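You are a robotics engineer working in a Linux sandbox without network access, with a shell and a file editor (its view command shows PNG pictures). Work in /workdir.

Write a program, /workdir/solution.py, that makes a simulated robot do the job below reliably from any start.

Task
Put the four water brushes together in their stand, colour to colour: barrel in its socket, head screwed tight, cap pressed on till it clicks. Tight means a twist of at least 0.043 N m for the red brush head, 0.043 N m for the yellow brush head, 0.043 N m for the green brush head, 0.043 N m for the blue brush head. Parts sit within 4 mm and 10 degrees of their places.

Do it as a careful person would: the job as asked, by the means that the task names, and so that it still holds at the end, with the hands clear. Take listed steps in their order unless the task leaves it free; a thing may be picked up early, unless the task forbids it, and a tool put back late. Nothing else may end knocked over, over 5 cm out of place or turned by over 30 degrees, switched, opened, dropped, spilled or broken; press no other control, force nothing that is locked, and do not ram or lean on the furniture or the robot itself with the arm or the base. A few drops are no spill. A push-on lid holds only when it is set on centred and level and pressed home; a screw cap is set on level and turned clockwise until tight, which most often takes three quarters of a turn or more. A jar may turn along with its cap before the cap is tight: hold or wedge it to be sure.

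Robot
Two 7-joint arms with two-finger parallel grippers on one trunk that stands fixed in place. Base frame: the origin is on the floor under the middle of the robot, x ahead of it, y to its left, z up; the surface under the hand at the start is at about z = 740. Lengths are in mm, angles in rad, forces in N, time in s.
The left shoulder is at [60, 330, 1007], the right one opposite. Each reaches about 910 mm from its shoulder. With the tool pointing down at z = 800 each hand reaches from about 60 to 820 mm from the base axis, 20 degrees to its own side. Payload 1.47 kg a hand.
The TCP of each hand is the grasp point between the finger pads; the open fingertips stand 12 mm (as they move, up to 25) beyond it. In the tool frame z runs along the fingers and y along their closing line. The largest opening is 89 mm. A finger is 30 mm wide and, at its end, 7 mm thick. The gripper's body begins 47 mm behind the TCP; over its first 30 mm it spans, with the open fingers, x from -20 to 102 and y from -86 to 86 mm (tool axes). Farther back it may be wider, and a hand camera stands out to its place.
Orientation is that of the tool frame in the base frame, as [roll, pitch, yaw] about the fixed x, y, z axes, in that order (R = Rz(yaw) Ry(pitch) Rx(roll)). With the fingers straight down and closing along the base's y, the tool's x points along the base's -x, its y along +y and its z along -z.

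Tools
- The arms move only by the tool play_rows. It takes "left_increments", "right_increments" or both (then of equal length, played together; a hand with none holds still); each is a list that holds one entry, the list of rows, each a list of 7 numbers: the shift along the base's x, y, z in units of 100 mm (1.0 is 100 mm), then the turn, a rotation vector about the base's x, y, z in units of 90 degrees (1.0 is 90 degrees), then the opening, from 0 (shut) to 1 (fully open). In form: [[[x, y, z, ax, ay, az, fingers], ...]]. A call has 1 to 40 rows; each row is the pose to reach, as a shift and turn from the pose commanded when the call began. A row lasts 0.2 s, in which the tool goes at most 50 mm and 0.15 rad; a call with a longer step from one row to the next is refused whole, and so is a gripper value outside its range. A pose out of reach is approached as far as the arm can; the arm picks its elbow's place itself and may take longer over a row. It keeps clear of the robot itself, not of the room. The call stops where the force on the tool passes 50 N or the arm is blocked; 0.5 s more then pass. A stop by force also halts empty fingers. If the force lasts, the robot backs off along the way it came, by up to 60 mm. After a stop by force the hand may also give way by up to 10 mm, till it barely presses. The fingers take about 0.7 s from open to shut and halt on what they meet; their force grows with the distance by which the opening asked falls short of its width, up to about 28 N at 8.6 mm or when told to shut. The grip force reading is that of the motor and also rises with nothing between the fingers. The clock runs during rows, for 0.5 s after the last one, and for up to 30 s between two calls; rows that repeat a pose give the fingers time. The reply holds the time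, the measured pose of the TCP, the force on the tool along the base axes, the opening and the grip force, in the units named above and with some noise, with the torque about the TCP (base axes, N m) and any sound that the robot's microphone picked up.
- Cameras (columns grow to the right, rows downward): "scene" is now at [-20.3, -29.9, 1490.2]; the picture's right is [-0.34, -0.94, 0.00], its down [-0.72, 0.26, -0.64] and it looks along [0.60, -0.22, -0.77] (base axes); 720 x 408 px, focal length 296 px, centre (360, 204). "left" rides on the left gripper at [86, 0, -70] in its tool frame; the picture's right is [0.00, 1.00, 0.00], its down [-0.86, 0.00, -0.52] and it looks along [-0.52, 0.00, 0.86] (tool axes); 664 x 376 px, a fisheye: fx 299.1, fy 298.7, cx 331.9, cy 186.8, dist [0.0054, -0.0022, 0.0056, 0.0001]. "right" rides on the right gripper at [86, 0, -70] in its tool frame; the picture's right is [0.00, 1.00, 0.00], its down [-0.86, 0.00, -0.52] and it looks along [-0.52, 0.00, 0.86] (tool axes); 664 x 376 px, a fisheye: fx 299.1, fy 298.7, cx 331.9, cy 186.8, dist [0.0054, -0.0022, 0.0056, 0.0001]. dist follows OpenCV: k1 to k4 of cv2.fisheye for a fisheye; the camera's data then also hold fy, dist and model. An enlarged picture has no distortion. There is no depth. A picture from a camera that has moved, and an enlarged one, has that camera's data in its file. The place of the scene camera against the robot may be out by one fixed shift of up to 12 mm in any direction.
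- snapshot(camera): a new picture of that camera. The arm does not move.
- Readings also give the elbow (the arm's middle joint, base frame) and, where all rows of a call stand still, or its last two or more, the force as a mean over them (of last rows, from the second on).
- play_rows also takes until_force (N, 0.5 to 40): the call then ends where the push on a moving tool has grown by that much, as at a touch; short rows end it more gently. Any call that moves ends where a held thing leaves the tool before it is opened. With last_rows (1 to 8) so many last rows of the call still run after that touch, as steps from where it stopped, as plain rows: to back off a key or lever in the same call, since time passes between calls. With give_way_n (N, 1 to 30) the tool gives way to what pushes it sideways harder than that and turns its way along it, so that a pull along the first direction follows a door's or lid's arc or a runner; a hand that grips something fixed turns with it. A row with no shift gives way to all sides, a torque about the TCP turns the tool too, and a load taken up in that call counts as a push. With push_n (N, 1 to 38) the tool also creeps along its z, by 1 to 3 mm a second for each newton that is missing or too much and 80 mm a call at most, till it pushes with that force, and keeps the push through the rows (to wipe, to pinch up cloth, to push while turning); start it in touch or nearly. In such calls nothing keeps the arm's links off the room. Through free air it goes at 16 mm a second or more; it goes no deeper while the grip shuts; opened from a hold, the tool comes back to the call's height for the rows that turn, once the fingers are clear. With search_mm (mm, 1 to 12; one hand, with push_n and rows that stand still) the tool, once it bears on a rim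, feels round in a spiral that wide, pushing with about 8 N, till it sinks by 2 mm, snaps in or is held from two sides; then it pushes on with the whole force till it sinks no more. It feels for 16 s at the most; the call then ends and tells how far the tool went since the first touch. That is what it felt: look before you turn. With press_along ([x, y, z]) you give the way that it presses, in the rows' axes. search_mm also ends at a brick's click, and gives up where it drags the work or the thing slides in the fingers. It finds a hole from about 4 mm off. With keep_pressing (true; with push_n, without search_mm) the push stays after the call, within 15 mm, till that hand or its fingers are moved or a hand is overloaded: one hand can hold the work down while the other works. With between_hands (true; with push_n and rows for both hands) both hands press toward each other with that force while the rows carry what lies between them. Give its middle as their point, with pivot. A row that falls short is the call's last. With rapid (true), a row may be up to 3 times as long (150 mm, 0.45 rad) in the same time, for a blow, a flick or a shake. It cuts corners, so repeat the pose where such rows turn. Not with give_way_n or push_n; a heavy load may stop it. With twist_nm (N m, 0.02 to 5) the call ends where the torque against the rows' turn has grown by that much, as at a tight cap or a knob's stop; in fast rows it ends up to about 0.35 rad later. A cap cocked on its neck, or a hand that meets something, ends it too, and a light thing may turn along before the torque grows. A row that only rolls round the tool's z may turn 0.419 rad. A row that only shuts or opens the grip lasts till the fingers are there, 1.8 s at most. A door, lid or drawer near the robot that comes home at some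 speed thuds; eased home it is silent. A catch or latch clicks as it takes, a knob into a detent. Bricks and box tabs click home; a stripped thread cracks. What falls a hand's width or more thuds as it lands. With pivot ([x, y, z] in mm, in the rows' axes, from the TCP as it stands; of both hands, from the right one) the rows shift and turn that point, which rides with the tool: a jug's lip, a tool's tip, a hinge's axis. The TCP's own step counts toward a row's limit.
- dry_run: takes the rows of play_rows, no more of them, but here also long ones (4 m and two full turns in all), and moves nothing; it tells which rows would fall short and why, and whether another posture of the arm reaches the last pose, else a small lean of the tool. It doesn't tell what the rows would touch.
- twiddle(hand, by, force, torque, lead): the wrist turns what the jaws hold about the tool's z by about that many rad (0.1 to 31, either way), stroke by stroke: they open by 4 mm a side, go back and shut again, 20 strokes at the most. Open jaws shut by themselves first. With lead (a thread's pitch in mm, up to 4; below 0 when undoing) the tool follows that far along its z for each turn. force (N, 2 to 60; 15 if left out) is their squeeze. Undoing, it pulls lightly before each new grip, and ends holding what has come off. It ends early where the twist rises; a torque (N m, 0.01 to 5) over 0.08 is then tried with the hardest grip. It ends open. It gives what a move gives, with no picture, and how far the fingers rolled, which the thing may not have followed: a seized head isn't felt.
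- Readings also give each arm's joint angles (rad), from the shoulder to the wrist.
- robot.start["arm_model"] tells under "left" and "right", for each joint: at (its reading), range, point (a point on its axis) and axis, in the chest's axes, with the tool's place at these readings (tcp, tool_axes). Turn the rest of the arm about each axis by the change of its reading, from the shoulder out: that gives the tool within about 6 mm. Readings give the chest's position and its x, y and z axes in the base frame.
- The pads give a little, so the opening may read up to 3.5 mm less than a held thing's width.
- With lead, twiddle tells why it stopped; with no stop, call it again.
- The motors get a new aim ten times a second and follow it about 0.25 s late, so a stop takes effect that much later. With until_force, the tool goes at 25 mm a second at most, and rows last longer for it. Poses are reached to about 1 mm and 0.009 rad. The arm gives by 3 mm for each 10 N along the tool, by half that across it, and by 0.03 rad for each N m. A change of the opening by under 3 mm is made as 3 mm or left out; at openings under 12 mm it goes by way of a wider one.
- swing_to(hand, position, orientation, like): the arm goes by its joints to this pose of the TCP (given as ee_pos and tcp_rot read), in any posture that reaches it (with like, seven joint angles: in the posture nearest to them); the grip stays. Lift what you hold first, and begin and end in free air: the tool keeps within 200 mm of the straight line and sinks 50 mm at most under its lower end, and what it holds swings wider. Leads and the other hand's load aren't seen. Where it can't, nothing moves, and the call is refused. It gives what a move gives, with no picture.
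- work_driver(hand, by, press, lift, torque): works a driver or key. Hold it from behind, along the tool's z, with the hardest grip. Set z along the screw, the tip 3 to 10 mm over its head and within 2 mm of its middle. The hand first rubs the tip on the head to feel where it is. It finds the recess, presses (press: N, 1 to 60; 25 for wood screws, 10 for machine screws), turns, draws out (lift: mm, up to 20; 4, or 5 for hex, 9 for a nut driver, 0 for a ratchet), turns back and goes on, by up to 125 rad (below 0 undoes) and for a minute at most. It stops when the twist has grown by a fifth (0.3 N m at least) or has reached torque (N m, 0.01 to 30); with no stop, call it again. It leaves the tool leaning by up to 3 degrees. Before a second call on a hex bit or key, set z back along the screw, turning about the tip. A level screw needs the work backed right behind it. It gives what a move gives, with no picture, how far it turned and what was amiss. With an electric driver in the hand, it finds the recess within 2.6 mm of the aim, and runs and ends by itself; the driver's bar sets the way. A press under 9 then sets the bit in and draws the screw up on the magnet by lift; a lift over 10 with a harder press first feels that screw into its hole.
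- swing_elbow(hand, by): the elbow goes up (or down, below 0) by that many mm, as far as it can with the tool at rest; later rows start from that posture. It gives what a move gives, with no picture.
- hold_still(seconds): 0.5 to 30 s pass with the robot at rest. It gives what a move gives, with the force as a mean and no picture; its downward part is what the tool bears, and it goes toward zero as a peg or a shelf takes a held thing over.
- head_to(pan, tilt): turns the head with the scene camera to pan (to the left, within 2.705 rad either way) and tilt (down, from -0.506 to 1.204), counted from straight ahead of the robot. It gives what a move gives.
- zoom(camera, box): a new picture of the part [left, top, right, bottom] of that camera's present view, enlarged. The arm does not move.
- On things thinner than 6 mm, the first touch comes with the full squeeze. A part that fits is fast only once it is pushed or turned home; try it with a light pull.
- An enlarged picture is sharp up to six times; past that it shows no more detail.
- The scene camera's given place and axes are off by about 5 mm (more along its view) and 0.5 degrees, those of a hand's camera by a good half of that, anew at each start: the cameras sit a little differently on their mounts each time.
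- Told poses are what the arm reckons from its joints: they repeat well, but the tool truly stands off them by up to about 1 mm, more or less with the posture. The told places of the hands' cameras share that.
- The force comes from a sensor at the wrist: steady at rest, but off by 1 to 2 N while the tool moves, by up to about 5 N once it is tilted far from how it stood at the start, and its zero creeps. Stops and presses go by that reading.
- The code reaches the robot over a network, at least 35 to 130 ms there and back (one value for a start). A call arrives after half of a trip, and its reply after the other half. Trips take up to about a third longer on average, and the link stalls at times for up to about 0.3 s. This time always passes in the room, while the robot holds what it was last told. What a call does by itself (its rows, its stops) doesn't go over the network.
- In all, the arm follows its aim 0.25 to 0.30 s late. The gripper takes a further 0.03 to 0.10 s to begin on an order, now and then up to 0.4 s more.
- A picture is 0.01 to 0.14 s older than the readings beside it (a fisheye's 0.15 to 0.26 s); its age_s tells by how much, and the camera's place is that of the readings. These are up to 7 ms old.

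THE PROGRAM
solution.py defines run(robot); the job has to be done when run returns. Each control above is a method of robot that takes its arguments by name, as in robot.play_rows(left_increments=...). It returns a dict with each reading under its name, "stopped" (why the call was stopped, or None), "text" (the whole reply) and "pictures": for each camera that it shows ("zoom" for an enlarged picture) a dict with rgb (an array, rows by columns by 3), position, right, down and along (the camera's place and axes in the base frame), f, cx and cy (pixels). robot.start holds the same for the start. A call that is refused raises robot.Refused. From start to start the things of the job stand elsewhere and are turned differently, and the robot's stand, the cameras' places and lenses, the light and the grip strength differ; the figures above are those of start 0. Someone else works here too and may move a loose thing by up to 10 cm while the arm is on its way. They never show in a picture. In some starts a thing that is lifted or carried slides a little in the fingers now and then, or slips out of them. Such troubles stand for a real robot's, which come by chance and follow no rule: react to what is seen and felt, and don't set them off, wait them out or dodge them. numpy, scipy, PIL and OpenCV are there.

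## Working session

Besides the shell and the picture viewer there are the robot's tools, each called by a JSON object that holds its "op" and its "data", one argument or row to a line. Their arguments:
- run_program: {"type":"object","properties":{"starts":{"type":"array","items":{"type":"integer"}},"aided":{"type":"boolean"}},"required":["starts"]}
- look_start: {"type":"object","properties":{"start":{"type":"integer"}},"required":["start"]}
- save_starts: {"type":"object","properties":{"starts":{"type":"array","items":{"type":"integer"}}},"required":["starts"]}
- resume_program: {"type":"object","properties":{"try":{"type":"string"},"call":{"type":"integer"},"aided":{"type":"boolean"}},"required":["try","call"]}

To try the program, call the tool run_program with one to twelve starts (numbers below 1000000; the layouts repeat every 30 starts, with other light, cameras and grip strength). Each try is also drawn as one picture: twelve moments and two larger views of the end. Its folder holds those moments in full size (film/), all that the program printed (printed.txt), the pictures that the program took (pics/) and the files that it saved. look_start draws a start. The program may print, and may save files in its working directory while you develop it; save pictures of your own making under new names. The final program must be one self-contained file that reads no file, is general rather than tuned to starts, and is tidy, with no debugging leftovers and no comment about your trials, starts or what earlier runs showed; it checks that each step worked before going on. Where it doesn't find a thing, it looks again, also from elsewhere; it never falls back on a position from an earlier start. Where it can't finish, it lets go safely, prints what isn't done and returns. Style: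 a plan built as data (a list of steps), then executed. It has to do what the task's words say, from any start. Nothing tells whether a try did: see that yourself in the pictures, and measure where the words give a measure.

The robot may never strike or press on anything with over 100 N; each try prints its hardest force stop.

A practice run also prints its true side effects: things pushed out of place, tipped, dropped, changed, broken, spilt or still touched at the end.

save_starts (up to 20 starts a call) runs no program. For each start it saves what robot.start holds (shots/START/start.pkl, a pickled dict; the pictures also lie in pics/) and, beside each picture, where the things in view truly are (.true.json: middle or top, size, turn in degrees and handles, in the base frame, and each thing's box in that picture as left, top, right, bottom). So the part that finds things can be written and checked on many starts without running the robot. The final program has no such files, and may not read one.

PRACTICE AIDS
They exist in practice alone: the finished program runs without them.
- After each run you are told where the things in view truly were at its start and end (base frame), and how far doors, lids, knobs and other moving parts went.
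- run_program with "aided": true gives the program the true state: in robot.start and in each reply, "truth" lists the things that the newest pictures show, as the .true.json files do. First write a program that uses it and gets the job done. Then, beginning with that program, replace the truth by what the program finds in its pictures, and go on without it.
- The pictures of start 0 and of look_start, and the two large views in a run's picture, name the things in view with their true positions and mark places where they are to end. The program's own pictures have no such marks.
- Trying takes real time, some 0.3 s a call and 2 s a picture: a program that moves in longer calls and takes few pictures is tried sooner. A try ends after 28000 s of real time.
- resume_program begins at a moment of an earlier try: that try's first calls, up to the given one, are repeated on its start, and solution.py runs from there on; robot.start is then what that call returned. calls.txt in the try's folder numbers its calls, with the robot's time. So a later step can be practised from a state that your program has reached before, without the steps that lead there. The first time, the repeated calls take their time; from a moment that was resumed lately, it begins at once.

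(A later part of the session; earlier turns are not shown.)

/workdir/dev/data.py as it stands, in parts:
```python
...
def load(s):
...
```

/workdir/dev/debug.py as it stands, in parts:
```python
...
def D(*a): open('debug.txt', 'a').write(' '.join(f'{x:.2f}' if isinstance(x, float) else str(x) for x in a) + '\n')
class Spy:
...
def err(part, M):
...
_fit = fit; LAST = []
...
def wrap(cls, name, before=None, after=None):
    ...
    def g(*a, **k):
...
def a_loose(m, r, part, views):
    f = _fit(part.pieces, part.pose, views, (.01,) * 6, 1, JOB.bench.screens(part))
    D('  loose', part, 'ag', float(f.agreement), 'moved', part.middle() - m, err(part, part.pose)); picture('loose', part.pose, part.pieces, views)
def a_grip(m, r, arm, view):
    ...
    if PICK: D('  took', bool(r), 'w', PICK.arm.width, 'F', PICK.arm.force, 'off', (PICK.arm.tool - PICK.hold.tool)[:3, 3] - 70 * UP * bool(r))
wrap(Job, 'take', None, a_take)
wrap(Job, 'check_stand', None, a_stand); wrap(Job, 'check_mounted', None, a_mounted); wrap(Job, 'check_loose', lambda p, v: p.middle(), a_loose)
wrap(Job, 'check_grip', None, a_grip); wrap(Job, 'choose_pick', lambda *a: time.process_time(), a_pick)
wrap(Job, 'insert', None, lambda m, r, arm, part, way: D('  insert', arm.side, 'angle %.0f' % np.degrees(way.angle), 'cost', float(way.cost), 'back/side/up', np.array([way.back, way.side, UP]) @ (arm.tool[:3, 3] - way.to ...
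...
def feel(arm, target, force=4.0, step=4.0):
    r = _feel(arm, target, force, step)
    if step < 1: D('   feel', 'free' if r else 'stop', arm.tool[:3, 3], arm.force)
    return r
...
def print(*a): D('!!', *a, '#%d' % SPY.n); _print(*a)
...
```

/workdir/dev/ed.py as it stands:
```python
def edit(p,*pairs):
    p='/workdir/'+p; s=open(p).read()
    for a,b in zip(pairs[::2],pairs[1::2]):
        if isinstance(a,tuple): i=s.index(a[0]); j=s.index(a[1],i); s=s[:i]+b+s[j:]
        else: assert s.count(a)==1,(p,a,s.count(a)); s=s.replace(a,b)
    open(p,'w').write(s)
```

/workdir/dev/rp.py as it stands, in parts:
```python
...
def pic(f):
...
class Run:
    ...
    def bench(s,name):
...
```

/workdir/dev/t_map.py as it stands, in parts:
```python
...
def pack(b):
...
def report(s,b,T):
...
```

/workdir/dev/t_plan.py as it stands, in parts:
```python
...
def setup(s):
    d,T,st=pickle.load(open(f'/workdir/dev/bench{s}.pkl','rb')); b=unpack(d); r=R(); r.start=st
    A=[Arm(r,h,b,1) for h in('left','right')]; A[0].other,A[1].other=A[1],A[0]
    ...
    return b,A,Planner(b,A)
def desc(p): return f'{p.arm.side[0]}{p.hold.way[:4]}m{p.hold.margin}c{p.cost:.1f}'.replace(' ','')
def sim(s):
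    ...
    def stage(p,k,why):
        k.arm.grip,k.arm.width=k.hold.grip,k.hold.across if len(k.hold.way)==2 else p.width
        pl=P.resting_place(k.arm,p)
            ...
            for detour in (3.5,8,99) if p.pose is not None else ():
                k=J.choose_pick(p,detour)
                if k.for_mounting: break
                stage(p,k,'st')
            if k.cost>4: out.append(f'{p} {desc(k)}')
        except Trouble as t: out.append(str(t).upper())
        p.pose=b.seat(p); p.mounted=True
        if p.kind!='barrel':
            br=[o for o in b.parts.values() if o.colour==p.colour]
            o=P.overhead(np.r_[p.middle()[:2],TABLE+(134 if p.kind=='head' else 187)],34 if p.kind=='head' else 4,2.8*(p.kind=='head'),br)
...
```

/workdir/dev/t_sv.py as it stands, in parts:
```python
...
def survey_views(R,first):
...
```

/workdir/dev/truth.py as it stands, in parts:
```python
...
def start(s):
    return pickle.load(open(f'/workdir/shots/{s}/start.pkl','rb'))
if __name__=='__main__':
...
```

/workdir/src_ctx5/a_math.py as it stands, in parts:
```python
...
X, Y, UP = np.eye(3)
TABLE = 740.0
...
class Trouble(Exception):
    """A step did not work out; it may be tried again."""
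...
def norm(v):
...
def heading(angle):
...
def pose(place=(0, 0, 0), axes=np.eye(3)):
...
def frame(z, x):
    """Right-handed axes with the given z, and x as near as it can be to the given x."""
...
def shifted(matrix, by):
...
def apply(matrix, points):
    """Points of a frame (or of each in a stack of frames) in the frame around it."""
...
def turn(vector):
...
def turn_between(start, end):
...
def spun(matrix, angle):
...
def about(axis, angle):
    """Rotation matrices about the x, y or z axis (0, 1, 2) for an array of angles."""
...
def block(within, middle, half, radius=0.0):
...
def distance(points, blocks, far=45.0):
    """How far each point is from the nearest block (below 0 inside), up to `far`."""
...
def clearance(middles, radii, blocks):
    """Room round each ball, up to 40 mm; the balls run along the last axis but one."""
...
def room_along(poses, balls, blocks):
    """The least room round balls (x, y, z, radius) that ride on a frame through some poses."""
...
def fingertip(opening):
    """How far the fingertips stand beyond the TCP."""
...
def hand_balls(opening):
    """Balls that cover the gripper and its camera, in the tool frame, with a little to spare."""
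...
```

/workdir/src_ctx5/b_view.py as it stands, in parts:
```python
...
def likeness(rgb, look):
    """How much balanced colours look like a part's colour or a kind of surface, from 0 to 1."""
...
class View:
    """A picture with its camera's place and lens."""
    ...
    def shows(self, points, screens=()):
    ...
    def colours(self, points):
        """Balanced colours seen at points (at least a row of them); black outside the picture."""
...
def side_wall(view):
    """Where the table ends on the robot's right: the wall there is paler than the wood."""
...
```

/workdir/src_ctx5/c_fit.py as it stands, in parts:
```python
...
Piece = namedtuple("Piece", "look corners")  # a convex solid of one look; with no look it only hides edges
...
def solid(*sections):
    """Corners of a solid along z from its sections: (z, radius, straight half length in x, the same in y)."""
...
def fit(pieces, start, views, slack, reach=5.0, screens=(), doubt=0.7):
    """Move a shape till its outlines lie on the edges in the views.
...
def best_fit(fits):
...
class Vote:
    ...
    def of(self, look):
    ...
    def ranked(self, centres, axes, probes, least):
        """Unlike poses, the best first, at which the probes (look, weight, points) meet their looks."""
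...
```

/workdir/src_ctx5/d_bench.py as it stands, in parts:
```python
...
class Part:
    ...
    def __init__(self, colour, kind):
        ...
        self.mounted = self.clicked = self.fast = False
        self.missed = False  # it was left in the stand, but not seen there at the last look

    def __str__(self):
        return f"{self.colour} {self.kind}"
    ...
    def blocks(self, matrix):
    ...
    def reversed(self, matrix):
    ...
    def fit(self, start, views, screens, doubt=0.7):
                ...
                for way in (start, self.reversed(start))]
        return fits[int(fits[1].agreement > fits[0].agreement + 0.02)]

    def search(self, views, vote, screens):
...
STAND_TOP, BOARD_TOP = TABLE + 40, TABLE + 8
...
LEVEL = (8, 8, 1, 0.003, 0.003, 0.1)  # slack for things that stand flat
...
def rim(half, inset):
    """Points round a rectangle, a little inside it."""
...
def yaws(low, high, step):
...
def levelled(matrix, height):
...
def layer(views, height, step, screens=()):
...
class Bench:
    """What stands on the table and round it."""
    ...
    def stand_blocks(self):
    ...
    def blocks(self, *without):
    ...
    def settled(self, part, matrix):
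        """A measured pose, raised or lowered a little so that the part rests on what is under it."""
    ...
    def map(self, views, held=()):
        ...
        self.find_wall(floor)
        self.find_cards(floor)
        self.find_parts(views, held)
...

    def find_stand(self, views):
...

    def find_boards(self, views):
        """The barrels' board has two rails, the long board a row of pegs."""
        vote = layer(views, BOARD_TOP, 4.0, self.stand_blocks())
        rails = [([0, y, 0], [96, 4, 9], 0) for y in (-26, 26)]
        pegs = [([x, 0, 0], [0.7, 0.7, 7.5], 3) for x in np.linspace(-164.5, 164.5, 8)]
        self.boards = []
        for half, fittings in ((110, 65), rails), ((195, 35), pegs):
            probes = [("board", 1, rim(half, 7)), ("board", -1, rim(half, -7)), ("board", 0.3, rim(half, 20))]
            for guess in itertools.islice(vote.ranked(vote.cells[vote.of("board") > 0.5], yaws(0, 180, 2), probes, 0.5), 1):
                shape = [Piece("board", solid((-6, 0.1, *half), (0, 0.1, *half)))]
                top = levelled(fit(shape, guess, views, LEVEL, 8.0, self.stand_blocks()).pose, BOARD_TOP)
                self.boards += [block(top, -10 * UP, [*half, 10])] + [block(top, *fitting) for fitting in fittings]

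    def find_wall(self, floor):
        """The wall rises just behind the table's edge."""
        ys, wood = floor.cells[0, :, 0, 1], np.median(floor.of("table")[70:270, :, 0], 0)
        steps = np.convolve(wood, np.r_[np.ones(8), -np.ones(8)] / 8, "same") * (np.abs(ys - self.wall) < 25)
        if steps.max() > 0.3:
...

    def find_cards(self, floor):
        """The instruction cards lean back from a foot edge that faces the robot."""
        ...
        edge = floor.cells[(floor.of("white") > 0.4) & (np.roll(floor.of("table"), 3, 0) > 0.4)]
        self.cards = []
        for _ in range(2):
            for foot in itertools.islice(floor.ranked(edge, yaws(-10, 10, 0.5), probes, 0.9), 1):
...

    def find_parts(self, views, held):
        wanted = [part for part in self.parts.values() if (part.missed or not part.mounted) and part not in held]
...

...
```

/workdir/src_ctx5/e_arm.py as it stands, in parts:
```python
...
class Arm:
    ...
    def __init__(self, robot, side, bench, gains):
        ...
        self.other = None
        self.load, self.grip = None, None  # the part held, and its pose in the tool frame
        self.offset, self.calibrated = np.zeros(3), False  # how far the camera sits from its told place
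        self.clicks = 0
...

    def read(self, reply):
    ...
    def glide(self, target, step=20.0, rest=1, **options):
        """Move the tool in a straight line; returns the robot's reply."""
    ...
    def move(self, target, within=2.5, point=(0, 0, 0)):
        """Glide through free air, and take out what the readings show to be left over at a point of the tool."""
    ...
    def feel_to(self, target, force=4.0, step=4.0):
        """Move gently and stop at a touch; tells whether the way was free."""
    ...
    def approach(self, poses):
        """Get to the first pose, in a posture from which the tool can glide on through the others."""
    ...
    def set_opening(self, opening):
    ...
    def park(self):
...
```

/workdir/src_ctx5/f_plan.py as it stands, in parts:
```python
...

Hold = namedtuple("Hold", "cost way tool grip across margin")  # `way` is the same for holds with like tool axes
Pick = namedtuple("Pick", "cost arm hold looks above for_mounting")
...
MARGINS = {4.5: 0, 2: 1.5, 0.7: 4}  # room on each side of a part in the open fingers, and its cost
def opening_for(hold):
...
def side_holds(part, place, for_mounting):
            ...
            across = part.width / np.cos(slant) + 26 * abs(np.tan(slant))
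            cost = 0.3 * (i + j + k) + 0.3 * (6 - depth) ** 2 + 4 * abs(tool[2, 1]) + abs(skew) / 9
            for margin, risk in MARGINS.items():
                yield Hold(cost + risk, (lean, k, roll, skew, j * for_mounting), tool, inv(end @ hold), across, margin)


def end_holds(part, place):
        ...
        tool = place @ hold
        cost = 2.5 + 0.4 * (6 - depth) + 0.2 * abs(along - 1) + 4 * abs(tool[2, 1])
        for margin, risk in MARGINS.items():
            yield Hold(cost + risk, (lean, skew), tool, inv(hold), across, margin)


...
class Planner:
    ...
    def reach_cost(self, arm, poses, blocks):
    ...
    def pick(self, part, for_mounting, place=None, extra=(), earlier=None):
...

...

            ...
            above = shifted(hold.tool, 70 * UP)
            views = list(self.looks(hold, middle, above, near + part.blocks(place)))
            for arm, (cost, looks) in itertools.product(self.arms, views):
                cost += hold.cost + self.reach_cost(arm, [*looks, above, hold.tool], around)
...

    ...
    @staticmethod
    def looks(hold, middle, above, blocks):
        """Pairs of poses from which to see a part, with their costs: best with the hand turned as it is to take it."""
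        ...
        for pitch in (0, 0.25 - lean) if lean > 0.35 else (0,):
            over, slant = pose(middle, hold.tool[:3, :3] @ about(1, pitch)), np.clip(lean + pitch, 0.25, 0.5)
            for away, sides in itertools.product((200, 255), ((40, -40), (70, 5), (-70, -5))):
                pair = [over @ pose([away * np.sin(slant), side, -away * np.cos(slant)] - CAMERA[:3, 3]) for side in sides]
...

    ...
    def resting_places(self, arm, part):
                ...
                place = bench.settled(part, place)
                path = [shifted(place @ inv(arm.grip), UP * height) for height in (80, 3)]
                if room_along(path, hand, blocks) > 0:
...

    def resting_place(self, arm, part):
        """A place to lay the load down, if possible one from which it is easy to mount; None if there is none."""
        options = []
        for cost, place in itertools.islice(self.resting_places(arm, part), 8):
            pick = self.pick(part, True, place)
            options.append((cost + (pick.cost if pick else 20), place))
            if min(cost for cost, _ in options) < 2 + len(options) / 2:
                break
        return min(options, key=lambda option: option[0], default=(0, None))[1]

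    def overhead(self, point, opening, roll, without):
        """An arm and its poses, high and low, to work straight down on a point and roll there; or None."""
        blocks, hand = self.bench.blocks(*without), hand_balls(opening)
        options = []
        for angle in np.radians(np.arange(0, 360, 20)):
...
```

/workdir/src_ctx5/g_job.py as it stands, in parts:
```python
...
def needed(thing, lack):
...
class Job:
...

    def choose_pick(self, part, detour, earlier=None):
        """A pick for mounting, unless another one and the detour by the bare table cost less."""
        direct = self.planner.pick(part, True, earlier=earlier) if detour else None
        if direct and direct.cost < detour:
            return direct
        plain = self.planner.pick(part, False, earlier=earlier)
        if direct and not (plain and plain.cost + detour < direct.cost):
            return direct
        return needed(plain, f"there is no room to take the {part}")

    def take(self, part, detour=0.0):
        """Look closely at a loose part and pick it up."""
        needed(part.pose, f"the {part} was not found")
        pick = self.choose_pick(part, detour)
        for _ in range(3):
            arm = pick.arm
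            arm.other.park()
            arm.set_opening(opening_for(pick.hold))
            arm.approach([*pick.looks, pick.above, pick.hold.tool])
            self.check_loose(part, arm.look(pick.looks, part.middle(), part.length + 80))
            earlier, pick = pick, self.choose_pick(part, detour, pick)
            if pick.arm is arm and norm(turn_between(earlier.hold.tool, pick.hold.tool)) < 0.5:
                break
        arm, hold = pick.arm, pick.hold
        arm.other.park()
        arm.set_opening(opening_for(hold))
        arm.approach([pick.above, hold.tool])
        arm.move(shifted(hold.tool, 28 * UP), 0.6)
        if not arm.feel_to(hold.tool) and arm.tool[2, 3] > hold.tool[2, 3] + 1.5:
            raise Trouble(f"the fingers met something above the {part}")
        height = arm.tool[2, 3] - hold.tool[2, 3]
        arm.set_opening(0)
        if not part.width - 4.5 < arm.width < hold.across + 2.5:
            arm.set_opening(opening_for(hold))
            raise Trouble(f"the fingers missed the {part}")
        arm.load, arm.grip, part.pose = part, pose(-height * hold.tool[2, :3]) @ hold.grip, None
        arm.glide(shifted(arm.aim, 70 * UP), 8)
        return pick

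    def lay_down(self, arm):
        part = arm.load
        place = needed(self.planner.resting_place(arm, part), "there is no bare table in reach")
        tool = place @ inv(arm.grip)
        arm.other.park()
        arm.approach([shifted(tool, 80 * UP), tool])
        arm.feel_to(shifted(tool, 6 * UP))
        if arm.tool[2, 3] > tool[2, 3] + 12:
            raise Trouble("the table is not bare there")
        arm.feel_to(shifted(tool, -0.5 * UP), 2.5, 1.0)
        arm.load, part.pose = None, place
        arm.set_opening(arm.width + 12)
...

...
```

View /workdir/pics/m1.png

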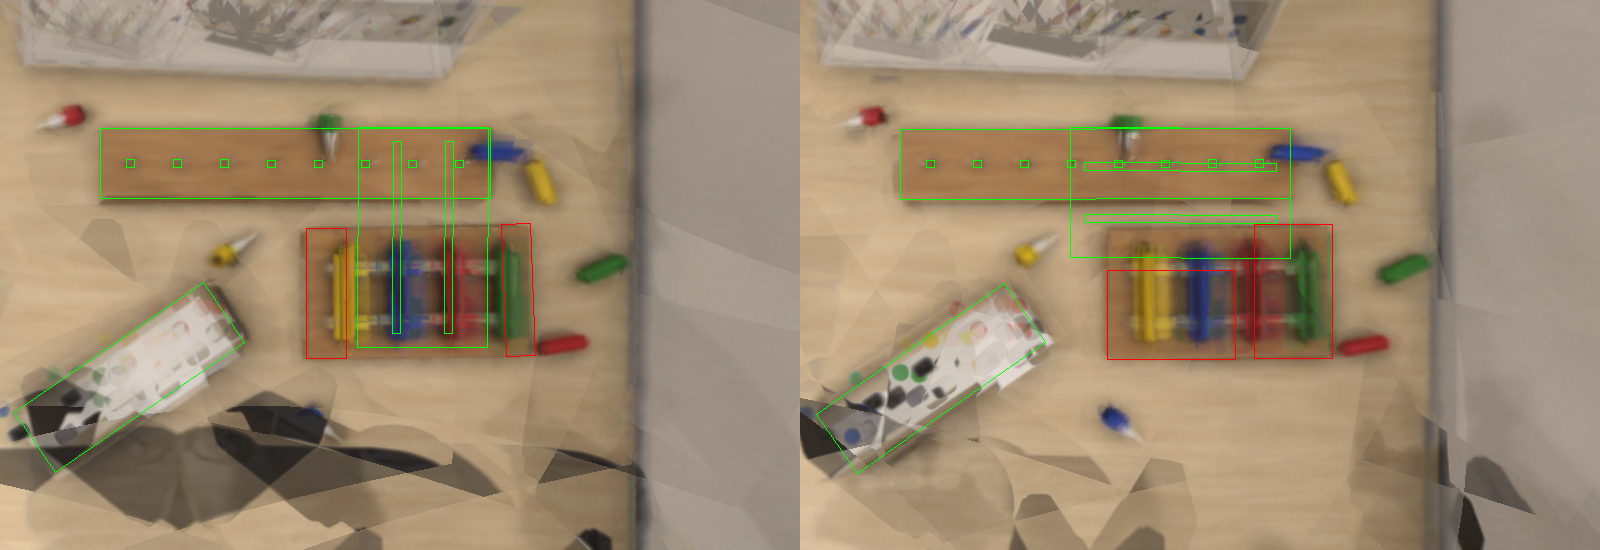

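```bash
cd /workdir/dev; cat > t_bd.py <<'E'
from t_sv import *
ims=[]
for st,f in (5,0),(5,66),(8,0),(11,0),(12,0),(16,0):
    R=Run('035',st); V=survey_views(R,f); b=Bench(-540); b.find_stand(V); vote=layer(V,BOARD_TOP,2.0,b.stand_blocks())
    ims.append((vote.of('board')[::-1,::-1,0]*255).astype(np.uint8)[80:360,130:])
    for half in (110,65),(195,35):
        vote4=layer(V,BOARD_TOP,4.0,b.stand_blocks())
        probes = [("board", 1, rim(half, 7)), ("board", -1, rim(half, -7)), ("board", 0.3, rim(half, 20))]
        out=[]
        for guess in itertools.islice(vote4.ranked(vote4.cells[vote4.of("board") > 0.5], yaws(0, 180, 2), probes, 0.3), 5):
            shape = [Piece("board", solid((-6, 0.1, *half), (0, 0.1, *half)))]
            f=fit(shape, guess, V, LEVEL, 8.0, b.stand_blocks()); out.append((f.pose[:2,3].round(),round(np.degrees(np.arctan2(f.pose[1,0],f.pose[0,0]))),round(f.agreement,2)))
        print(st,half,*out)
cv2.imwrite('/workdir/pics/m1.png',np.vstack([np.hstack(ims[:3]),np.hstack(ims[3:])]))
E
python3 t_bd.py | sed 's/array//g; s/np.float64//g'
```

```text
5 (110, 65) (([ 604., -323.]), -1, (0.2)) (([ 657., -280.]), 90, (0.32)) (([ 602., -271.]), 1, (0.32)) (([ 604., -323.]), 179, (0.2)) (([ 657., -256.]), 90, (0.28))
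5 (195, 35) (([ 686., -195.]), 90, (0.77)) (([ 686., -172.]), 90, (0.64)) (([ 686., -195.]), 90, (0.77)) (([ 686., -233.]), 90, (0.63)) (([ 686., -171.]), 90, (0.64))
5 (110, 65) (([ 558., -318.]), 91, (0.58)) (([ 657., -280.]), 90, (0.25)) (([ 602., -323.]), -2, (0.17)) (([ 657., -255.]), 90, (0.21)) (([ 557., -280.]), 91, (0.38))
5 (195, 35) (([ 686., -195.]), 90, (0.78)) (([ 686., -195.]), 90, (0.78)) (([ 686., -170.]), 90, (0.64)) (([ 686., -195.]), 90, (0.78)) (([ 686., -235.]), 90, (0.63))
8 (110, 65) (([ 644., -387.]), 90, (0.67)) (([ 753., -333.]), 90, (0.17)) (([ 753., -341.]), 90, (0.17)) (([ 753., -333.]), 90, (0.17)) (([ 754., -301.]), 90, (0.2))
8 (195, 35) (([ 785., -246.]), 90, (0.8)) (([ 785., -246.]), 90, (0.8)) (([ 785., -246.]), 90, (0.8)) (([ 784., -278.]), 90, (0.64)) (([ 784., -224.]), 90, (0.65))
11 (110, 65) (([ 550., -278.]), 89, (0.63)) (([ 551., -236.]), 89, (0.33)) (([ 656., -236.]), 90, (0.23)) (([ 656., -217.]), 90, (0.19)) (([ 550., -278.]), 89, (0.63))
11 (195, 35) (([ 684., -148.]), 90, (0.71)) (([ 684., -149.]), 90, (0.71)) (([ 684., -148.]), 90, (0.71)) (([ 684., -129.]), 90, (0.56)) (([ 684., -176.]), 90, (0.55))
12 (110, 65) (([ 578., -417.]), 82, (0.71)) (([ 722., -168.]), 86, (0.3)) (([ 578., -417.]), 82, (0.71)) (([ 711., -336.]), 86, (0.27)) (([ 714., -286.]), 86, (0.21))
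12 (195, 35) (([ 745., -254.]), 86, (0.77)) (([ 749., -203.]), 86, (0.55)) (([ 745., -254.]), 86, (0.77)) (([ 742., -303.]), 86, (0.59)) (([ 743., -288.]), 86, (0.61))
16 (110, 65) (([ 656., -382.]), 90, (0.32)) (([ 451., -465.]), 70, (0.6)) (([ 714., -382.]), 90, (0.32)) (([ 656., -382.]), 90, (0.32)) (([ 656., -364.]), 90, (0.27))
16 (195, 35) (([ 685., -297.]), 90, (0.71)) (([ 685., -297.]), 90, (0.71)) (([ 685., -297.]), 90, (0.71)) (([ 685., -336.]), 90, (0.57)) (([ 685., -297.]), 90, (0.71))
```

View /workdir/pics/m1.png

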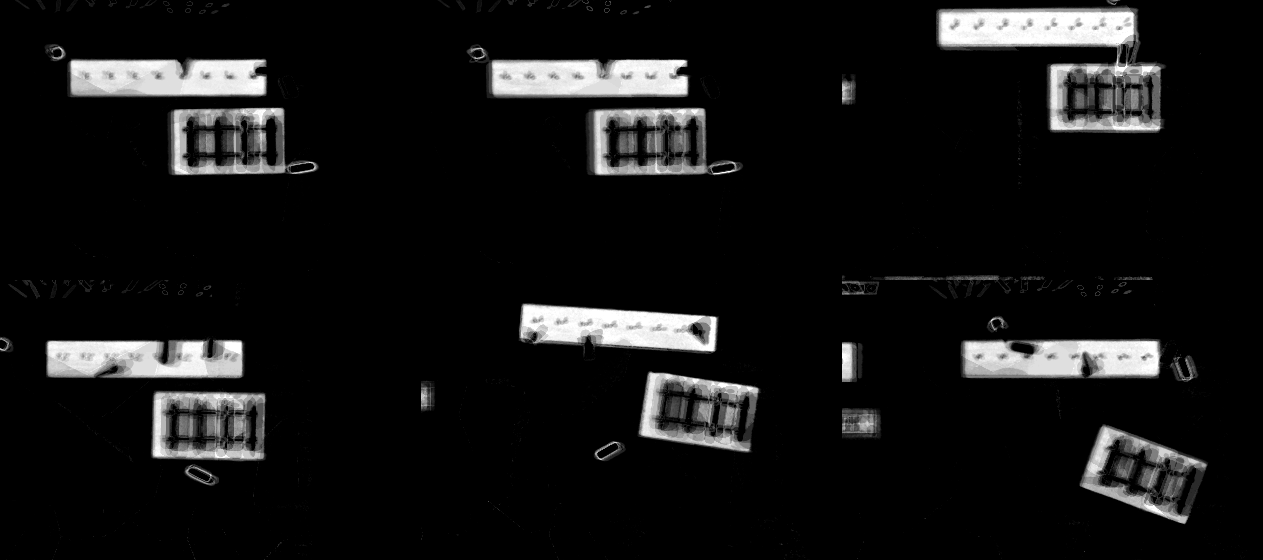

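```bash
cd /workdir/dev; python3 - <<'E'
from ed import edit
edit('src/d_bench.py',
'''        return fits[int(fits[1].agreement > fits[0].agreement + 0.02)]
''','''        merits = [found.agreement + 0.3 * self.whiteness(found.pose, views, screens) for found in fits]
        return fits[int(merits[1] > merits[0] + 0.02)]

    def whiteness(self, matrix, views, screens):
        """Above 0 if the views show white where a pose puts the white end, below 0 if they show something else."""
        votes = []
        for (_, corners), view in itertools.product(self.pieces[1:], views):
            points = apply(matrix, (corners[::8] + corners.mean(0)) / 2)
            shown = view.shows(points, [*screens, self.blocks(matrix)[0]])
            votes += [*(likeness(view.colours(points), "white") - 0.4)[shown]]
        return sum(votes) / max(len(votes), 12)
''',
'''        self.missed = False  # it was left in the stand, but not seen there at the last look
''','''        self.missed = False  # it was left in the stand, but not seen there at the last look
        self.fumbles = 0  # failed tries at taking it where it lies
''',
('    def find_boards','    def find_wall'),'''    def find_boards(self, views):
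        """The barrels' board has two rails, the long board a row of pegs."""
        vote, screens = layer(views, BOARD_TOP, 4.0, self.stand_blocks()), self.stand_blocks()
        centres = vote.cells[:, :, 0][cv2.blur(vote.of("board")[:, :, 0], (17, 17)) > 0.25]
        rails = [([0, y, 0], [96, 4, 9], 0) for y in (-26, 26)]
        pegs = [([x, 0, 0], [0.7, 0.7, 7.5], 3) for x in np.linspace(-164.5, 164.5, 8)]
        self.boards = []
        for half, fittings in ((110, 65), rails), ((195, 35), pegs):
            probes = [("board", 1, rim(half, 7)), ("board", -1, rim(half, -7)), ("board", 0.3, rim(half, 20))]
            shape = [Piece("board", solid((-6, 0.1, *half), (0, 0.1, *half)))]
            guesses = itertools.islice(vote.ranked(centres, yaws(0, 180, 2), probes, 0.5), 3)
            fits = [fit(shape, guess, views, LEVEL, 8.0, screens) for guess in guesses]
            if fits and best_fit(fits).agreement > 0.35:
                top = levelled(best_fit(fits).pose, BOARD_TOP)
                self.boards += [block(top, -10 * UP, [*half, 10])] + [block(top, *fitting) for fitting in fittings]

''',
'def find_cards(self, floor):','def find_cards(self, views, floor):',
'self.find_cards(floor)','self.find_cards(views, floor)',
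('        self.cards = []\n        for _ in range(2)','    def find_parts'),'''        face = [Piece(look, solid((low, 0.1, 0, half), (high, 0.1, 0, half)))
                for look, low, high, half in (("white", 0, 30, 213), (None, 20, 320, 230))]
        lean = pose(4 * UP, about(1, np.radians(35)))
        face = [Piece(look, apply(lean, corners)) for look, corners in face]
        self.cards = []
        for _ in range(2):
            for guess in itertools.islice(floor.ranked(edge, yaws(-10, 10, 0.5), probes, 0.9), 1):
                foot = levelled(fit(face, guess, views, (8, 8, 0.1, 0.001, 0.001, 0.03), 8.0).pose, TABLE)
                self.cards.append(block(foot @ lean, [59, 0, 165], [60, 218, 168]))
                edge = edge[np.abs(edge[:, 1] - foot[1, 3]) > 400]

''')
E
cat > t_c2.py <<'E'
from t_sv import *
from multiprocessing import Pool
_f=fit; LOG=[]
def one(a):
    import lib
    def f(*x,**k):
        r=_f(*x,**k); LOG.append((x[1],r)); return r
    lib.fit=f
    R=Run('035',a); V=survey_views(R,0); b=Bench(-540); b.find_stand(V); b.find_boards(V); floor=layer(V,TABLE,2.0,b.stand_blocks()); LOG.clear(); b.find_cards(V,floor)
    yaw=lambda M:round(float(np.degrees(np.arctan2(M[1,0],M[0,0]))),1)
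    print(a,[(o.pose[:2,3].round(),yaw(o.pose)) for o in b.boards if o.half[1]>20],'|',*[(g[:2,3],yaw(g),r.pose[:2,3].round(1),yaw(r.pose),round(float(r.agreement),2)) for g,r in LOG],flush=True)
cv2.setNumThreads(1); Pool(2).map(one,[2,5,6,7,8,10,11,12,13,14,15,16],1)
E
OMP_NUM_THREADS=1 python3 t_c2.py | sed 's/array//g'
```

```text
5 [(([ 686., -195.]), 90.0)] | (([ 782., -130.]), -2.0, ([ 780.1, -130.3]), -2.0, 0.85) (([774., 372.]), 0.0, ([771.7, 376.6]), 0.2, 0.63)
2 [(([ 481., -323.]), 78.9), (([ 703., -285.]), 91.3)] | (([778., 322.]), 0.0, ([775.5, 325.5]), -0.2, 0.91) (([ 782., -230.]), -2.0, ([ 780.3, -232.9]), -1.9, 0.9)
6 [(([ 554., -414.]), 93.3), (([ 735., -245.]), 90.1)] | (([824., 328.]), 0.0, ([822.2, 327.8]), 0.1, 0.92) (([ 826., -218.]), 0.0, ([ 823.4, -218.3]), 0.2, 0.93)
7 [(([ 670., -181.]), 88.5)] | (([772., 372.]), 0.0, ([771.5, 375.7]), -0.3, 0.89) (([ 782., -166.]), 1.0, ([ 779.6, -154.3]), 1.0, 0.85)
10 [(([658., -93.]), 89.0), (([ 684., -178.]), 89.0)] | (([774., 370.]), 0.0, ([773.2, 374.5]), 0.0, 0.87) (([ 778., -178.]), 0.0, ([ 775.6, -176.3]), 0.1, 0.82)
8 [(([ 644., -387.]), 89.8), (([ 785., -246.]), 89.9)] | (([878., 320.]), 0.0, ([875.8, 326.3]), 0.4, 0.65) (([ 888., -204.]), 1.5, ([ 878.4, -206.6]), 1.5, 0.4)
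11 [(([ 550., -278.]), 88.8), (([ 684., -148.]), 89.6)] | (([776., 400.]), 0.0, ([774.1, 408.1]), -0.3, 0.79) (([ 774., -108.]), 0.0, ([ 772.7, -114.8]), 0.0, 0.84)
12 [(([ 578., -417.]), 81.6), (([ 745., -254.]), 86.1)] | (([824., 328.]), 0.0, ([822.4, 325.7]), 0.1, 0.82) (([ 826., -252.]), 0.0, ([ 823.6, -240.8]), 0.1, 0.83)
13 [(([ 685., -196.]), 90.1)] | (([772., 372.]), 0.0, ([771.3, 376. ]), 0.2, 0.89) (([ 776., -168.]), 0.0, ([ 773.1, -166.9]), 0.2, 0.91)
14 [(([708., 333.]), 89.9), (([ 674., -172.]), 88.2)] | (([776., 374.]), 0.0, ([773.8, 376.6]), 0.3, 0.89) (([ 778., -170.]), 0.0, ([ 775., -170.]), 0.0, 0.89)
15 [(([ 592., -338.]), 89.7), (([ 733., -198.]), 89.6)] | (([826., 372.]), 0.0, ([824. , 371.5]), -0.3, 0.91) (([ 830., -180.]), 0.0, ([ 827.7, -172.5]), 0.3, 0.85)
16 [(([ 685., -297.]), 89.9)] | (([774., 268.]), 0.0, ([771.3, 275.5]), 0.3, 0.9) (([ 776., -270.]), 0.5, ([ 773. , -270.3]), 0.2, 0.86)
```

```bash
cd /workdir/dev; python3 - <<'E'
from ed import edit
edit('src/d_bench.py',
('    def find_boards','    def find_wall'),'''    def find_boards(self, views):
        """The long board has a row of pegs, the barrels' board two rails."""
        vote, screens = layer(views, BOARD_TOP, 4.0, self.stand_blocks()), self.stand_blocks()
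        pegs = [([x, 0, 0], [0.7, 0.7, 7.5], 3) for x in np.linspace(-164.5, 164.5, 8)]
        rails = [([0, y, 0], [96, 4, 9], 0) for y in (-26, 26)]
        self.boards = []
        for half, fittings in ((195, 35), pegs), ((110, 65), rails):
            vote.of("board")[distance(vote.cells, self.boards) < 6] = 0
            share = cv2.blur(vote.of("board")[:, :, 0], (half[1] // 2 + 1,) * 2)
            probes = [("board", 1, rim(half, 7)), ("board", -1, rim(half, -7)), ("board", 0.3, rim(half, 20))]
            guesses = vote.ranked(vote.cells[:, :, 0][share > 0.55 * share.max()], yaws(0, 180, 2), probes, 0.5)
            shape = [Piece("board", solid((-6, 0.1, *half), (0, 0.1, *half)))]
            fits = [fit(shape, guess, views, LEVEL, 8.0, screens) for guess in itertools.islice(guesses, 3)]
            if fits and best_fit(fits).agreement > 0.35:
                top = levelled(best_fit(fits).pose, BOARD_TOP)
                self.boards += [block(top, -10 * UP, [*half, 10])] + [block(top, *fitting) for fitting in fittings]

''')
E
cat > t_c3.py <<'E'
from t_sv import *
from multiprocessing import Pool
def one(d):
    r,a=os.path.basename(d).split('_start'); R=Run(r,a); out=[]
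    for l in [l for l in R.log if l.startswith(' survey')][:3]:
        V=survey_views(R,int(l.split('#')[1])); b=Bench(-540); b.find_stand(V); t=time.time(); b.find_boards(V)
        out.append(' '.join('%.0f,%.0f,%.0f'%(*o.pose[:2,3],np.degrees(np.arctan2(o.pose[1,0],o.pose[0,0]))) for o in b.boards if o.half[1]>20))
    print(r,a,' | '.join(out),'t%.1f'%(time.time()-t),flush=True)
cv2.setNumThreads(1); Pool(2).map(one,sorted(glob.glob('/workdir/runs/03[25]_*')),1)
E
OMP_NUM_THREADS=1 python3 t_c3.py
```

```text
032 2 702,-285,91 481,-323,79 | 703,-285,91 481,-323,79 | 703,-285,91 482,-324,79 t1.1
032 1 682,-291,95 545,-388,90 | 682,-291,95 545,-387,90 | 682,-289,95 547,-386,90 t1.1
032 3 734,-247,90 596,-386,90 | 735,-248,90 596,-385,90 t1.2
032 4 686,-297,90 436,-456,59 | 687,-297,90 436,-455,59 | 687,-296,90 437,-455,59 t1.3
032 5 686,-195,90 557,-318,91 | 687,-196,90 558,-318,91 | 686,-195,90 558,-316,91 t1.2
032 9 735,-154,94 495,-305,101 | 735,-155,94 495,-304,101 | 735,-154,94 495,-304,101 t1.2
035 10 684,-178,89 475,-371,79 | 684,-180,89 475,-370,79 | 684,-180,89 474,-370,78 t1.2
035 11 684,-148,90 550,-278,89 | 684,-148,90 550,-276,89 | 684,-148,90 551,-277,89 t1.1
035 13 685,-196,90 427,-306,92 t1.0
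035 12 745,-254,86 578,-417,82 | 745,-254,86 578,-417,81 | 745,-254,86 577,-417,81 t1.1
035 15 733,-198,90 592,-338,90 t1.1
035 16 685,-297,90 451,-465,70 t1.0
035 14 674,-172,88 466,-294,77 | 674,-172,88 466,-294,77 | 674,-172,88 466,-293,77 t1.2
035 2 703,-285,91 481,-323,79 | 702,-285,91 481,-323,79 t1.2
035 6 735,-245,90 553,-414,93 t1.2
035 5 686,-195,90 558,-317,91 | 686,-194,90 558,-317,91 | 686,-196,90 557,-318,91 t1.2
035 7 670,-181,88 543,-337,90 t1.3
035 8 785,-246,90 644,-387,90 | 784,-247,90 643,-387,90 | 784,-248,90 644,-389,90 t1.3
```

```bash
cd /workdir/dev; python3 - <<'E'
from ed import edit
edit('src/f_plan.py',
'''Hold = namedtuple("Hold", "cost way tool grip across margin")  # `way` is the same for holds with like tool axes''',
'''Hold = namedtuple("Hold", "cost risk way tool grip across margin")  # holds with like tool axes have the same `way`''',
'''            cost = 0.3 * (i + j + k) + 0.3 * (6 - depth) ** 2 + 4 * abs(tool[2, 1]) + abs(skew) / 9
            for margin, risk in MARGINS.items():
                yield Hold(cost + risk, (lean, k, roll, skew, j * for_mounting), tool, inv(end @ hold), across, margin)
''','''            cost, way = 0.3 * (i + j + k) + 4 * abs(tool[2, 1]), (lean, k, roll, skew, j * for_mounting)
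            for margin, risk in MARGINS.items():
                risk += 0.3 * (6 - depth) ** 2 + abs(skew) / 9
                yield Hold(cost + risk, risk, way, tool, inv(end @ hold), across, margin)
''',
'''        cost = 2.5 + 0.4 * (6 - depth) + 0.2 * abs(along - 1) + 4 * abs(tool[2, 1])
        for margin, risk in MARGINS.items():
            yield Hold(cost + risk, (lean, skew), tool, inv(hold), across, margin)
''','''        cost = 2.5 + 0.4 * (6 - depth) + 0.2 * abs(along - 1) + 4 * abs(tool[2, 1])
        for margin, risk in MARGINS.items():
            yield Hold(cost + risk, risk, (lean, skew), tool, inv(hold), across, margin)
''',
'''            views = list(self.looks(hold, middle, above, near + part.blocks(place)))
''','''            views = list(self.looks(hold, middle, part.height, above, near + part.blocks(place)))
''',
'def looks(hold, middle, above, blocks):','def looks(hold, middle, size, above, blocks):',
'''            over, slant = pose(middle, hold.tool[:3, :3] @ about(1, pitch)), np.clip(lean + pitch, 0.25, 0.5)
''','''            over = pose(middle, hold.tool[:3, :3] @ about(1, pitch))
            slant = np.clip(lean + pitch, 0.25, 0.6 - size / 400)  # any more, and the fingers hide its near end
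''',
('    def overhead','XXXX') if 0 else '''    def overhead(self, point, opening, roll, without):''','''    def easiest(self, options, opening, without):
        """Of some paths of the tool with their costs, the one that an arm does best, and that arm; or None."""
        blocks, hand = self.bench.blocks(*without), hand_balls(opening)
        choice = [(cost + self.reach_cost(arm, path, blocks) + (norm((arm.tool - path[0])[:2, 3]) > 200)
                   + 0.2 * norm(turn_between(arm.tool, path[0])) + self.whim * self.random.random(), arm, path)
                  for cost, path in options if room_along(path, hand, blocks) > 1 for arm in self.arms]
        cost, arm, path = min(choice, key=lambda option: option[0], default=(np.inf, None, None))
        return (arm, path) if np.isfinite(cost) else None

    def nudge(self, part):
        """An arm and its poses to roll a part away from what it lies against, under the shut fingertips; or None."""
        middle, balls = part.middle(), part.balls(part.pose)
        beside = [one for one in self.bench.blocks(part) if one.pose[2, 3] + one.half[2] + one.radius > middle[2] - 3]

        def room(shift):
            return clearance(balls[:, :3] + shift, balls[:, 3], beside).min()

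        top = apply(part.pose, part.pieces[0].corners)[:, 2].max() + fingertip(0)
        lengthwise, options = np.arctan2(part.pose[1, 2], part.pose[0, 2]), []
        for angle in np.radians(np.arange(0, 360, 45)):
            way = heading(lengthwise + angle)
            gain = min(room(10 * way), room(20 * way)) - room(0)
            for ahead, facing, lean in itertools.product((4, 8), (1, -1), (0, 0.15)):
                axes = turn(np.cross(UP, way) * lean) @ frame(-UP, facing * way)
                low = pose([*(middle + (ahead + 24 * lean) * way)[:2], top + 8 * lean], axes)
                if room(0) < 12 and gain > 4:
                    cost = abs(np.cos(angle)) - gain / 3 + ahead / 4 + 8 * lean
                    options.append((cost, [shifted(low, 90 * UP), low, shifted(low, (26 - 1.5 * ahead) * way)]))
        return self.easiest(options, 0, [part])

    def overhead(self, point, opening, roll, without):''')
s=open('/workdir/src/f_plan.py').read(); i=s.index('        blocks, hand = self.bench.blocks(*without), hand_balls(opening)\n        options = []')
open('/workdir/src/f_plan.py','w').write(s[:i]+'''        options = []
        for angle in np.radians(np.arange(0, 360, 20)):
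            low = pose(point, frame(-UP, heading(angle)))
            rolled = [spun(low, share * roll) for share in ((0.25, 0.5, 0.75, 1) if roll else ())]
            options.append((0, [pose([*point[:2], TABLE + 235], low[:3, :3]), low, *rolled]))
        return self.easiest(options, opening, without)
''')
edit('src/g_job.py',
('    def choose_pick','        arm, hold = pick.arm'),'''    def choose_pick(self, part, detour, earlier=None):
        """A pick for mounting, unless another one and the detour by the bare table cost less; or None."""
        direct = self.planner.pick(part, True, earlier=earlier) if detour else None
        if direct and direct.cost < detour:
            return direct
        plain = self.planner.pick(part, False, earlier=earlier)
        return direct if direct and not (plain and plain.cost + detour < direct.cost) else plain

    def nudge(self, part):
        """Roll a part a little away from what it lies against; tells whether there was a way to do so."""
        for measured in False, True:
            found = self.planner.nudge(part)
            if not found:
                return False
            arm, (high, low, end) = found
            arm.other.park()
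            arm.set_opening(0)
            arm.approach([high, low, end])
            if not measured:
                looks = [shifted(high, side * high[:3, 1]) for side in (-25, 25)]
                self.check_loose(part, arm.look(looks, part.middle(), part.length + 80))
        arm.move(shifted(low, 9 * UP), 0.6)
        if arm.feel_to(shifted(low, -6 * UP), 2.0, 1.0) or arm.tool[2, 3] > low[2, 3] + 4:
            raise Trouble(f"the fingertips did not come down on the {part}")
        way = (end - low)[:3, 3]
        arm.glide(shifted(arm.aim, way), 1.5, push_n=3)
        part.pose = self.bench.settled(part, shifted(part.pose, way / 2))
        arm.aim = arm.tool
        arm.glide(shifted(arm.aim, 90 * UP), 6)
        return True

    def sight(self, part, detour):
        """Choose a pick and measure the part from there, till the choice stays the same."""
        earlier, nudges = None, 3
        for turns_left in range(5, -1, -1):
            pick = self.choose_pick(part, detour, earlier)
            if (not pick or pick.hold.risk + 2 * part.fumbles >= 4) and nudges and turns_left > 1 and self.nudge(part):
                earlier, nudges, part.fumbles = None, nudges - 1, 0
                continue
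            arm = needed(pick, f"there is no room to take the {part}").arm
            if earlier and (not turns_left or arm is earlier.arm and norm(turn_between(earlier.hold.tool, pick.hold.tool)) < 0.5):
                return pick
            arm.other.park()
            arm.set_opening(opening_for(pick.hold))
            arm.approach([*pick.looks, pick.above, pick.hold.tool])
            self.check_loose(part, arm.look(pick.looks, part.middle(), part.height + 75))
            earlier = pick

    def take(self, part, detour=0.0):
        """Look closely at a loose part and pick it up."""
        needed(part.pose, f"the {part} was not found")
        pick = self.sight(part, detour)
''',
'''        arm.move(shifted(hold.tool, 28 * UP), 0.6)
''','''        arm.move(shifted(hold.tool, 28 * UP), 0.6)
        part.fumbles += 1
''',
'''        arm.load, arm.grip, part.pose = part, pose(-height * hold.tool[2, :3]) @ hold.grip, None
''','''        arm.grip = arm.first_grip = pose(-height * hold.tool[2, :3]) @ hold.grip
        arm.load, part.pose, part.fumbles = part, None, 0
''',
('        part = arm.load\n        place = needed','        arm.load, part.pose = None, place'),'''        part = arm.load
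        place = needed(self.planner.resting_place(arm, part), "there is no bare table in reach")
        tool = place @ inv(arm.first_grip)
        arm.other.park()
        arm.approach([shifted(tool, 80 * UP), tool])
        if arm.feel_to(shifted(tool, 6 * UP)):
            arm.feel_to(shifted(tool, -0.5 * UP), 2.5, 1.0)
        elif arm.tool[2, 3] > tool[2, 3] + 30:
            raise Trouble("the table is not bare there")
''')
edit('src/f_plan.py','path = [shifted(place @ inv(arm.grip), UP * height)','path = [shifted(place @ inv(arm.first_grip), UP * height)')
edit('src/e_arm.py','''        self.load, self.grip = None, None  # the part held, and its pose in the tool frame
''','''        self.load = None  # the part held
        self.grip = self.first_grip = None  # its pose in the tool frame as last measured, and as it was taken
''')
edit('dev/t_plan.py','k.arm.grip,k.arm.width=k.hold.grip,','k.arm.first_grip=k.arm.grip=k.hold.grip; k.arm.width=',
'''                k=J.choose_pick(p,detour)
''','''                k=J.choose_pick(p,detour)
                for _ in range(3):
                    if k and k.hold.risk<4: break
                    n=P.nudge(p); out.append(f'{p}: nudge {bool(n)} ({k and desc(k)})')
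                    if not n: break
                    p.pose=b.settled(p,shifted(p.pose,(n[1][2]-n[1][1])[:3,3]/2)); k=J.choose_pick(p,detour)
                needed(k,f'no room {p}')
''')
edit('dev/debug.py',"wrap(Job, 'take', None, a_take)\n","wrap(Job, 'take', None, a_take)\nwrap(Job, 'nudge', lambda p: p.middle(), lambda m, r, p: D('  NUDGE', p, r, p.middle() - m, '#%d' % SPY.n, err(p, p.pose)))\n",
"if step < 1: D(","if step < 1 or force == 2: D(",
"    D('  loose', part, 'ag', float(f.agreement),","    g = _fit(part.pieces, part.reversed(part.pose), views, (6, 6, 6, 0.3, 0.3, 0.01), 5.0, JOB.bench.screens(part), 0.3)\n    D('  loose', part, 'ag', float(f.agreement), 'rev', float(g.agreement), 'white', *(float(part.whiteness(x.pose, views, JOB.bench.screens(part))) for x in (f, g)),")
E
cat > t_b2.py <<'E'
# benches for the offline planner from the first survey of each run
from t_sv import *
from t_map import pack,report
from multiprocessing import Pool
import json
def one(d):
    r,a=os.path.basename(d).split('_start'); R=Run(r,a); V=survey_views(R,0); s=int(a)%30
    b=Bench(side_wall(View(pic(d+'/pics/000_right.png'),R.gains['right']))); b.map(V); T={}
    for f in glob.glob(f'/workdir/shots/{s}/pics/*.true.json'):
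        t=json.load(open(f)); T.update({x['name']:x for x in (t if isinstance(t,list) else t['things'])})
    try: report(s,b,T)
    except Exception as e: print(s,repr(e))
    pickle.dump((pack(b),T,pickle.load(open(f'/workdir/shots/{s}/start.pkl','rb'))),open(f'/workdir/dev/bench{s}.pkl','wb'))
cv2.setNumThreads(1); Pool(2).map(one,[d for a in sys.argv[1:] for d in sorted(glob.glob(f'/workdir/runs/{a}'))],1)
E
OMP_NUM_THREADS=1 python3 t_b2.py '035_*'; OMP_NUM_THREADS=1 python3 t_plan.py 2 5 8 10 11 12 13 14 15 16
```

```text
11 wall -490.0 stand [-0.89 -0.77] -0.2 boards 12 cards 2 clutter 6 | yellow cap [-179.2    76.46   15.09] -2
10 wall -540.0 stand [ 0.1  -1.23] 0.5 boards 12 cards 2 clutter 7 | yellow head NOT FOUND
12 wall -590.0 stand [ 0.18 -0.7 ] 0.2 boards 12 cards 2 clutter 4
13 wall -540.0 stand [-0.36  0.64] 0.1 boards 12 cards 2 clutter 5
14 wall -538.0 stand [0.94 0.3 ] -0.3 boards 12 cards 2 clutter 6
15 wall -542.0 stand [-0.33 -0.51] -0.0 boards 12 cards 2 clutter 8 | green cap [-0.81 -5.18 -5.55] -3
16 wall -638.0 stand [-0.76 -0.68] 0.5 boards 12 cards 2 clutter 5
2 wall -588.0 stand [0.87 0.44] -0.6 boards 12 cards 2 clutter 5
5 wall -538.0 stand [1.58 1.56] 0.4 boards 12 cards 2 clutter 7 | yellow head NOT FOUND | blue head NOT FOUND
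6 wall -590.0 stand [0.16 0.68] 0.5 boards 12 cards 2 clutter 6
7 wall -540.0 stand [-2.03  0.58] 0.3 boards 12 cards 2 clutter 6
8 wall -588.0 stand [ 0.55 -0.35] -0.0 boards 12 cards 2 clutter 4 | blue cap [-2.38  2.64  4.79] -4
2 t20 red head: st r(25,1,-14,0)m4.5c1.7 | y head: st r(25,1,0,0)m4.5c0.4 | bl head: st r(25,1,0,0)m4.5c0.4 | y cap: st r(45,-90)m4.5c2.7 | g cap: st r(25,1,0,0)m4.5c0.7 | bl cap: st r(45,-90)m4.5c3.2
5 t27 red b: st r(25,0,0,0)m4.5c0.3 | red b r(55,0,0,0)m4.5c4.1 | y b: st r(25,1,0,0)m4.5c0.8 | g b: st r(25,0,0,0)m4.5c0.3 | bl b: st r(0,0,0,0)m4.5c0.4 | y cap: st r(0,0,0,0)m4.5c0.4
8 t30 red b: st r(25,1,0,0)m4.5c0.4 | y b: st r(25,1,0,0)m4.5c0.4 | g b: st r(25,1,0,0)m4.5c0.4 | bl b: st r(25,1,0,0)m4.5c0.4 | red head: nudge False (r(38,0,14,0)m2c8.5) | red head r(38,0,14,0)m2c8.5 | g head: st r(0,0,0,0)m4.5c0.5 | bl head: st r(25,1,0,0)m4.5c0.4 | red cap: st r(25,1,0,0)m4.5c0.4 | y cap: st l(25,1,0,0)m4.5c0.7 | bl cap: st r(25,1,0,0)m4.5c0.4
10 t28 y b: st r(25,0,0,0)m4.5c0.8 | g b: st r(0,0,0,0)m4.5c0.4 | g b r(25,0,0,0)m4.5c4.5 | red head: nudge True (None) | red head: nudge True (r(38,0,14,0)m2c6.4) | red head r(45,0,14,0)m4.5c5.2 | y head r(45,0,14,0)m4.5c5.2 | y cap: st r(25,1,0,0)m4.5c0.4
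11 t28 red b: st r(0,0,0,0)m4.5c0.4 | y b: st r(25,1,0,0)m4.5c0.8 | bl b r(35,0,0,0)m4.5c4.1 | red head l(45,0,-14,0)m4.5c5.0 | y head l(38,0,14,0)m2c4.5 | bl head: nudge False (l(45,0,-14,0)m2c5.9) | bl head l(45,0,-14,0)m2c5.9 | g cap: st r(25,1,0,0)m4.5c1.0 | bl cap: st l(0,1,0,0)m4.5c0.8
12 t24 y b: st r(25,1,0,0)m4.5c0.6 | g b: st r(25,0,0,0)m4.5c0.5 | bl b: st r(25,1,0,0)m4.5c0.4 | red head: st l(0,0,0,0)m4.5c0.4 | bl head: st r(45,1,0,0)m4.5c1.1 | g cap r(35,0,14,0)m4.5c5.2 | bl cap: st r(45,1,0,0)m2c4.2
14 t28 red b: st r(25,0,0,0)m4.5c0.5 | y b: st r(0,1,0,0)m4.5c0.7 | g b: st r(25,0,0,0)m4.5c0.2 | bl b: st r(0,1,0,0)m4.5c0.7 | bl head: st r(25,1,0,0)m4.5c0.4 | red cap: st r(25,1,0,0)m2c2.9 | bl cap: st r(25,1,0,0)m2c2.7
13 t46 red b: st r(25,0,0,0)m4.5c0.1 | red b r(55,0,0,0)m4.5c5.4 | y b: st r(25,0,0,0)m4.5c0.3 | y b l(45,0,0,0)m4.5c4.0 | y head: st r(25,1,0,0)m4.5c0.4 | g head: nudge True (r(38,0,-14,0)m0.7c9.2) | g head r(45,0,-14,0)m4.5c5.2 | bl head: st r(25,1,0,0)m4.5c0.5 | red cap: st r(25,1,0,0)m2c3.3 | y cap: st r(25,1,0,0)m4.5c0.4 | g cap: st r(25,1,0,0)m4.5c0.7
15 t39 y b: st r(25,1,0,0)m4.5c0.6 | g b: st r(25,0,0,0)m4.5c0.3 | red head: nudge False (r(45,0,-14,-45)m0.7c13.9) | red head: st r(45,0,-14,-45)m0.7c13.9 | bl head: st r(25,1,0,0)m4.5c0.4 | red cap: st r(25,1,0,0)m4.5c1.5 | y cap: nudge False (r(35,0,-14,0)m0.7c8.5) | y cap r(35,0,-14,0)m0.7c8.5 | g cap: nudge False (None) | NO ROOM GREEN CAP | bl cap: st r(25,1,0,0)m4.5c0.6
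16 t67 red b: st r(0,0,0,0)m4.5c0.4 | g b: st r(0,0,0,0)m4.5c0.4 | y head: st r(25,1,0,0)m4.5c0.5 | red cap: st r(0,0,0,0)m4.5c0.4 | y cap: st r(45,1,0,0)m2c3.2 | g cap: st r(25,1,0,0)m4.5c1.8
```

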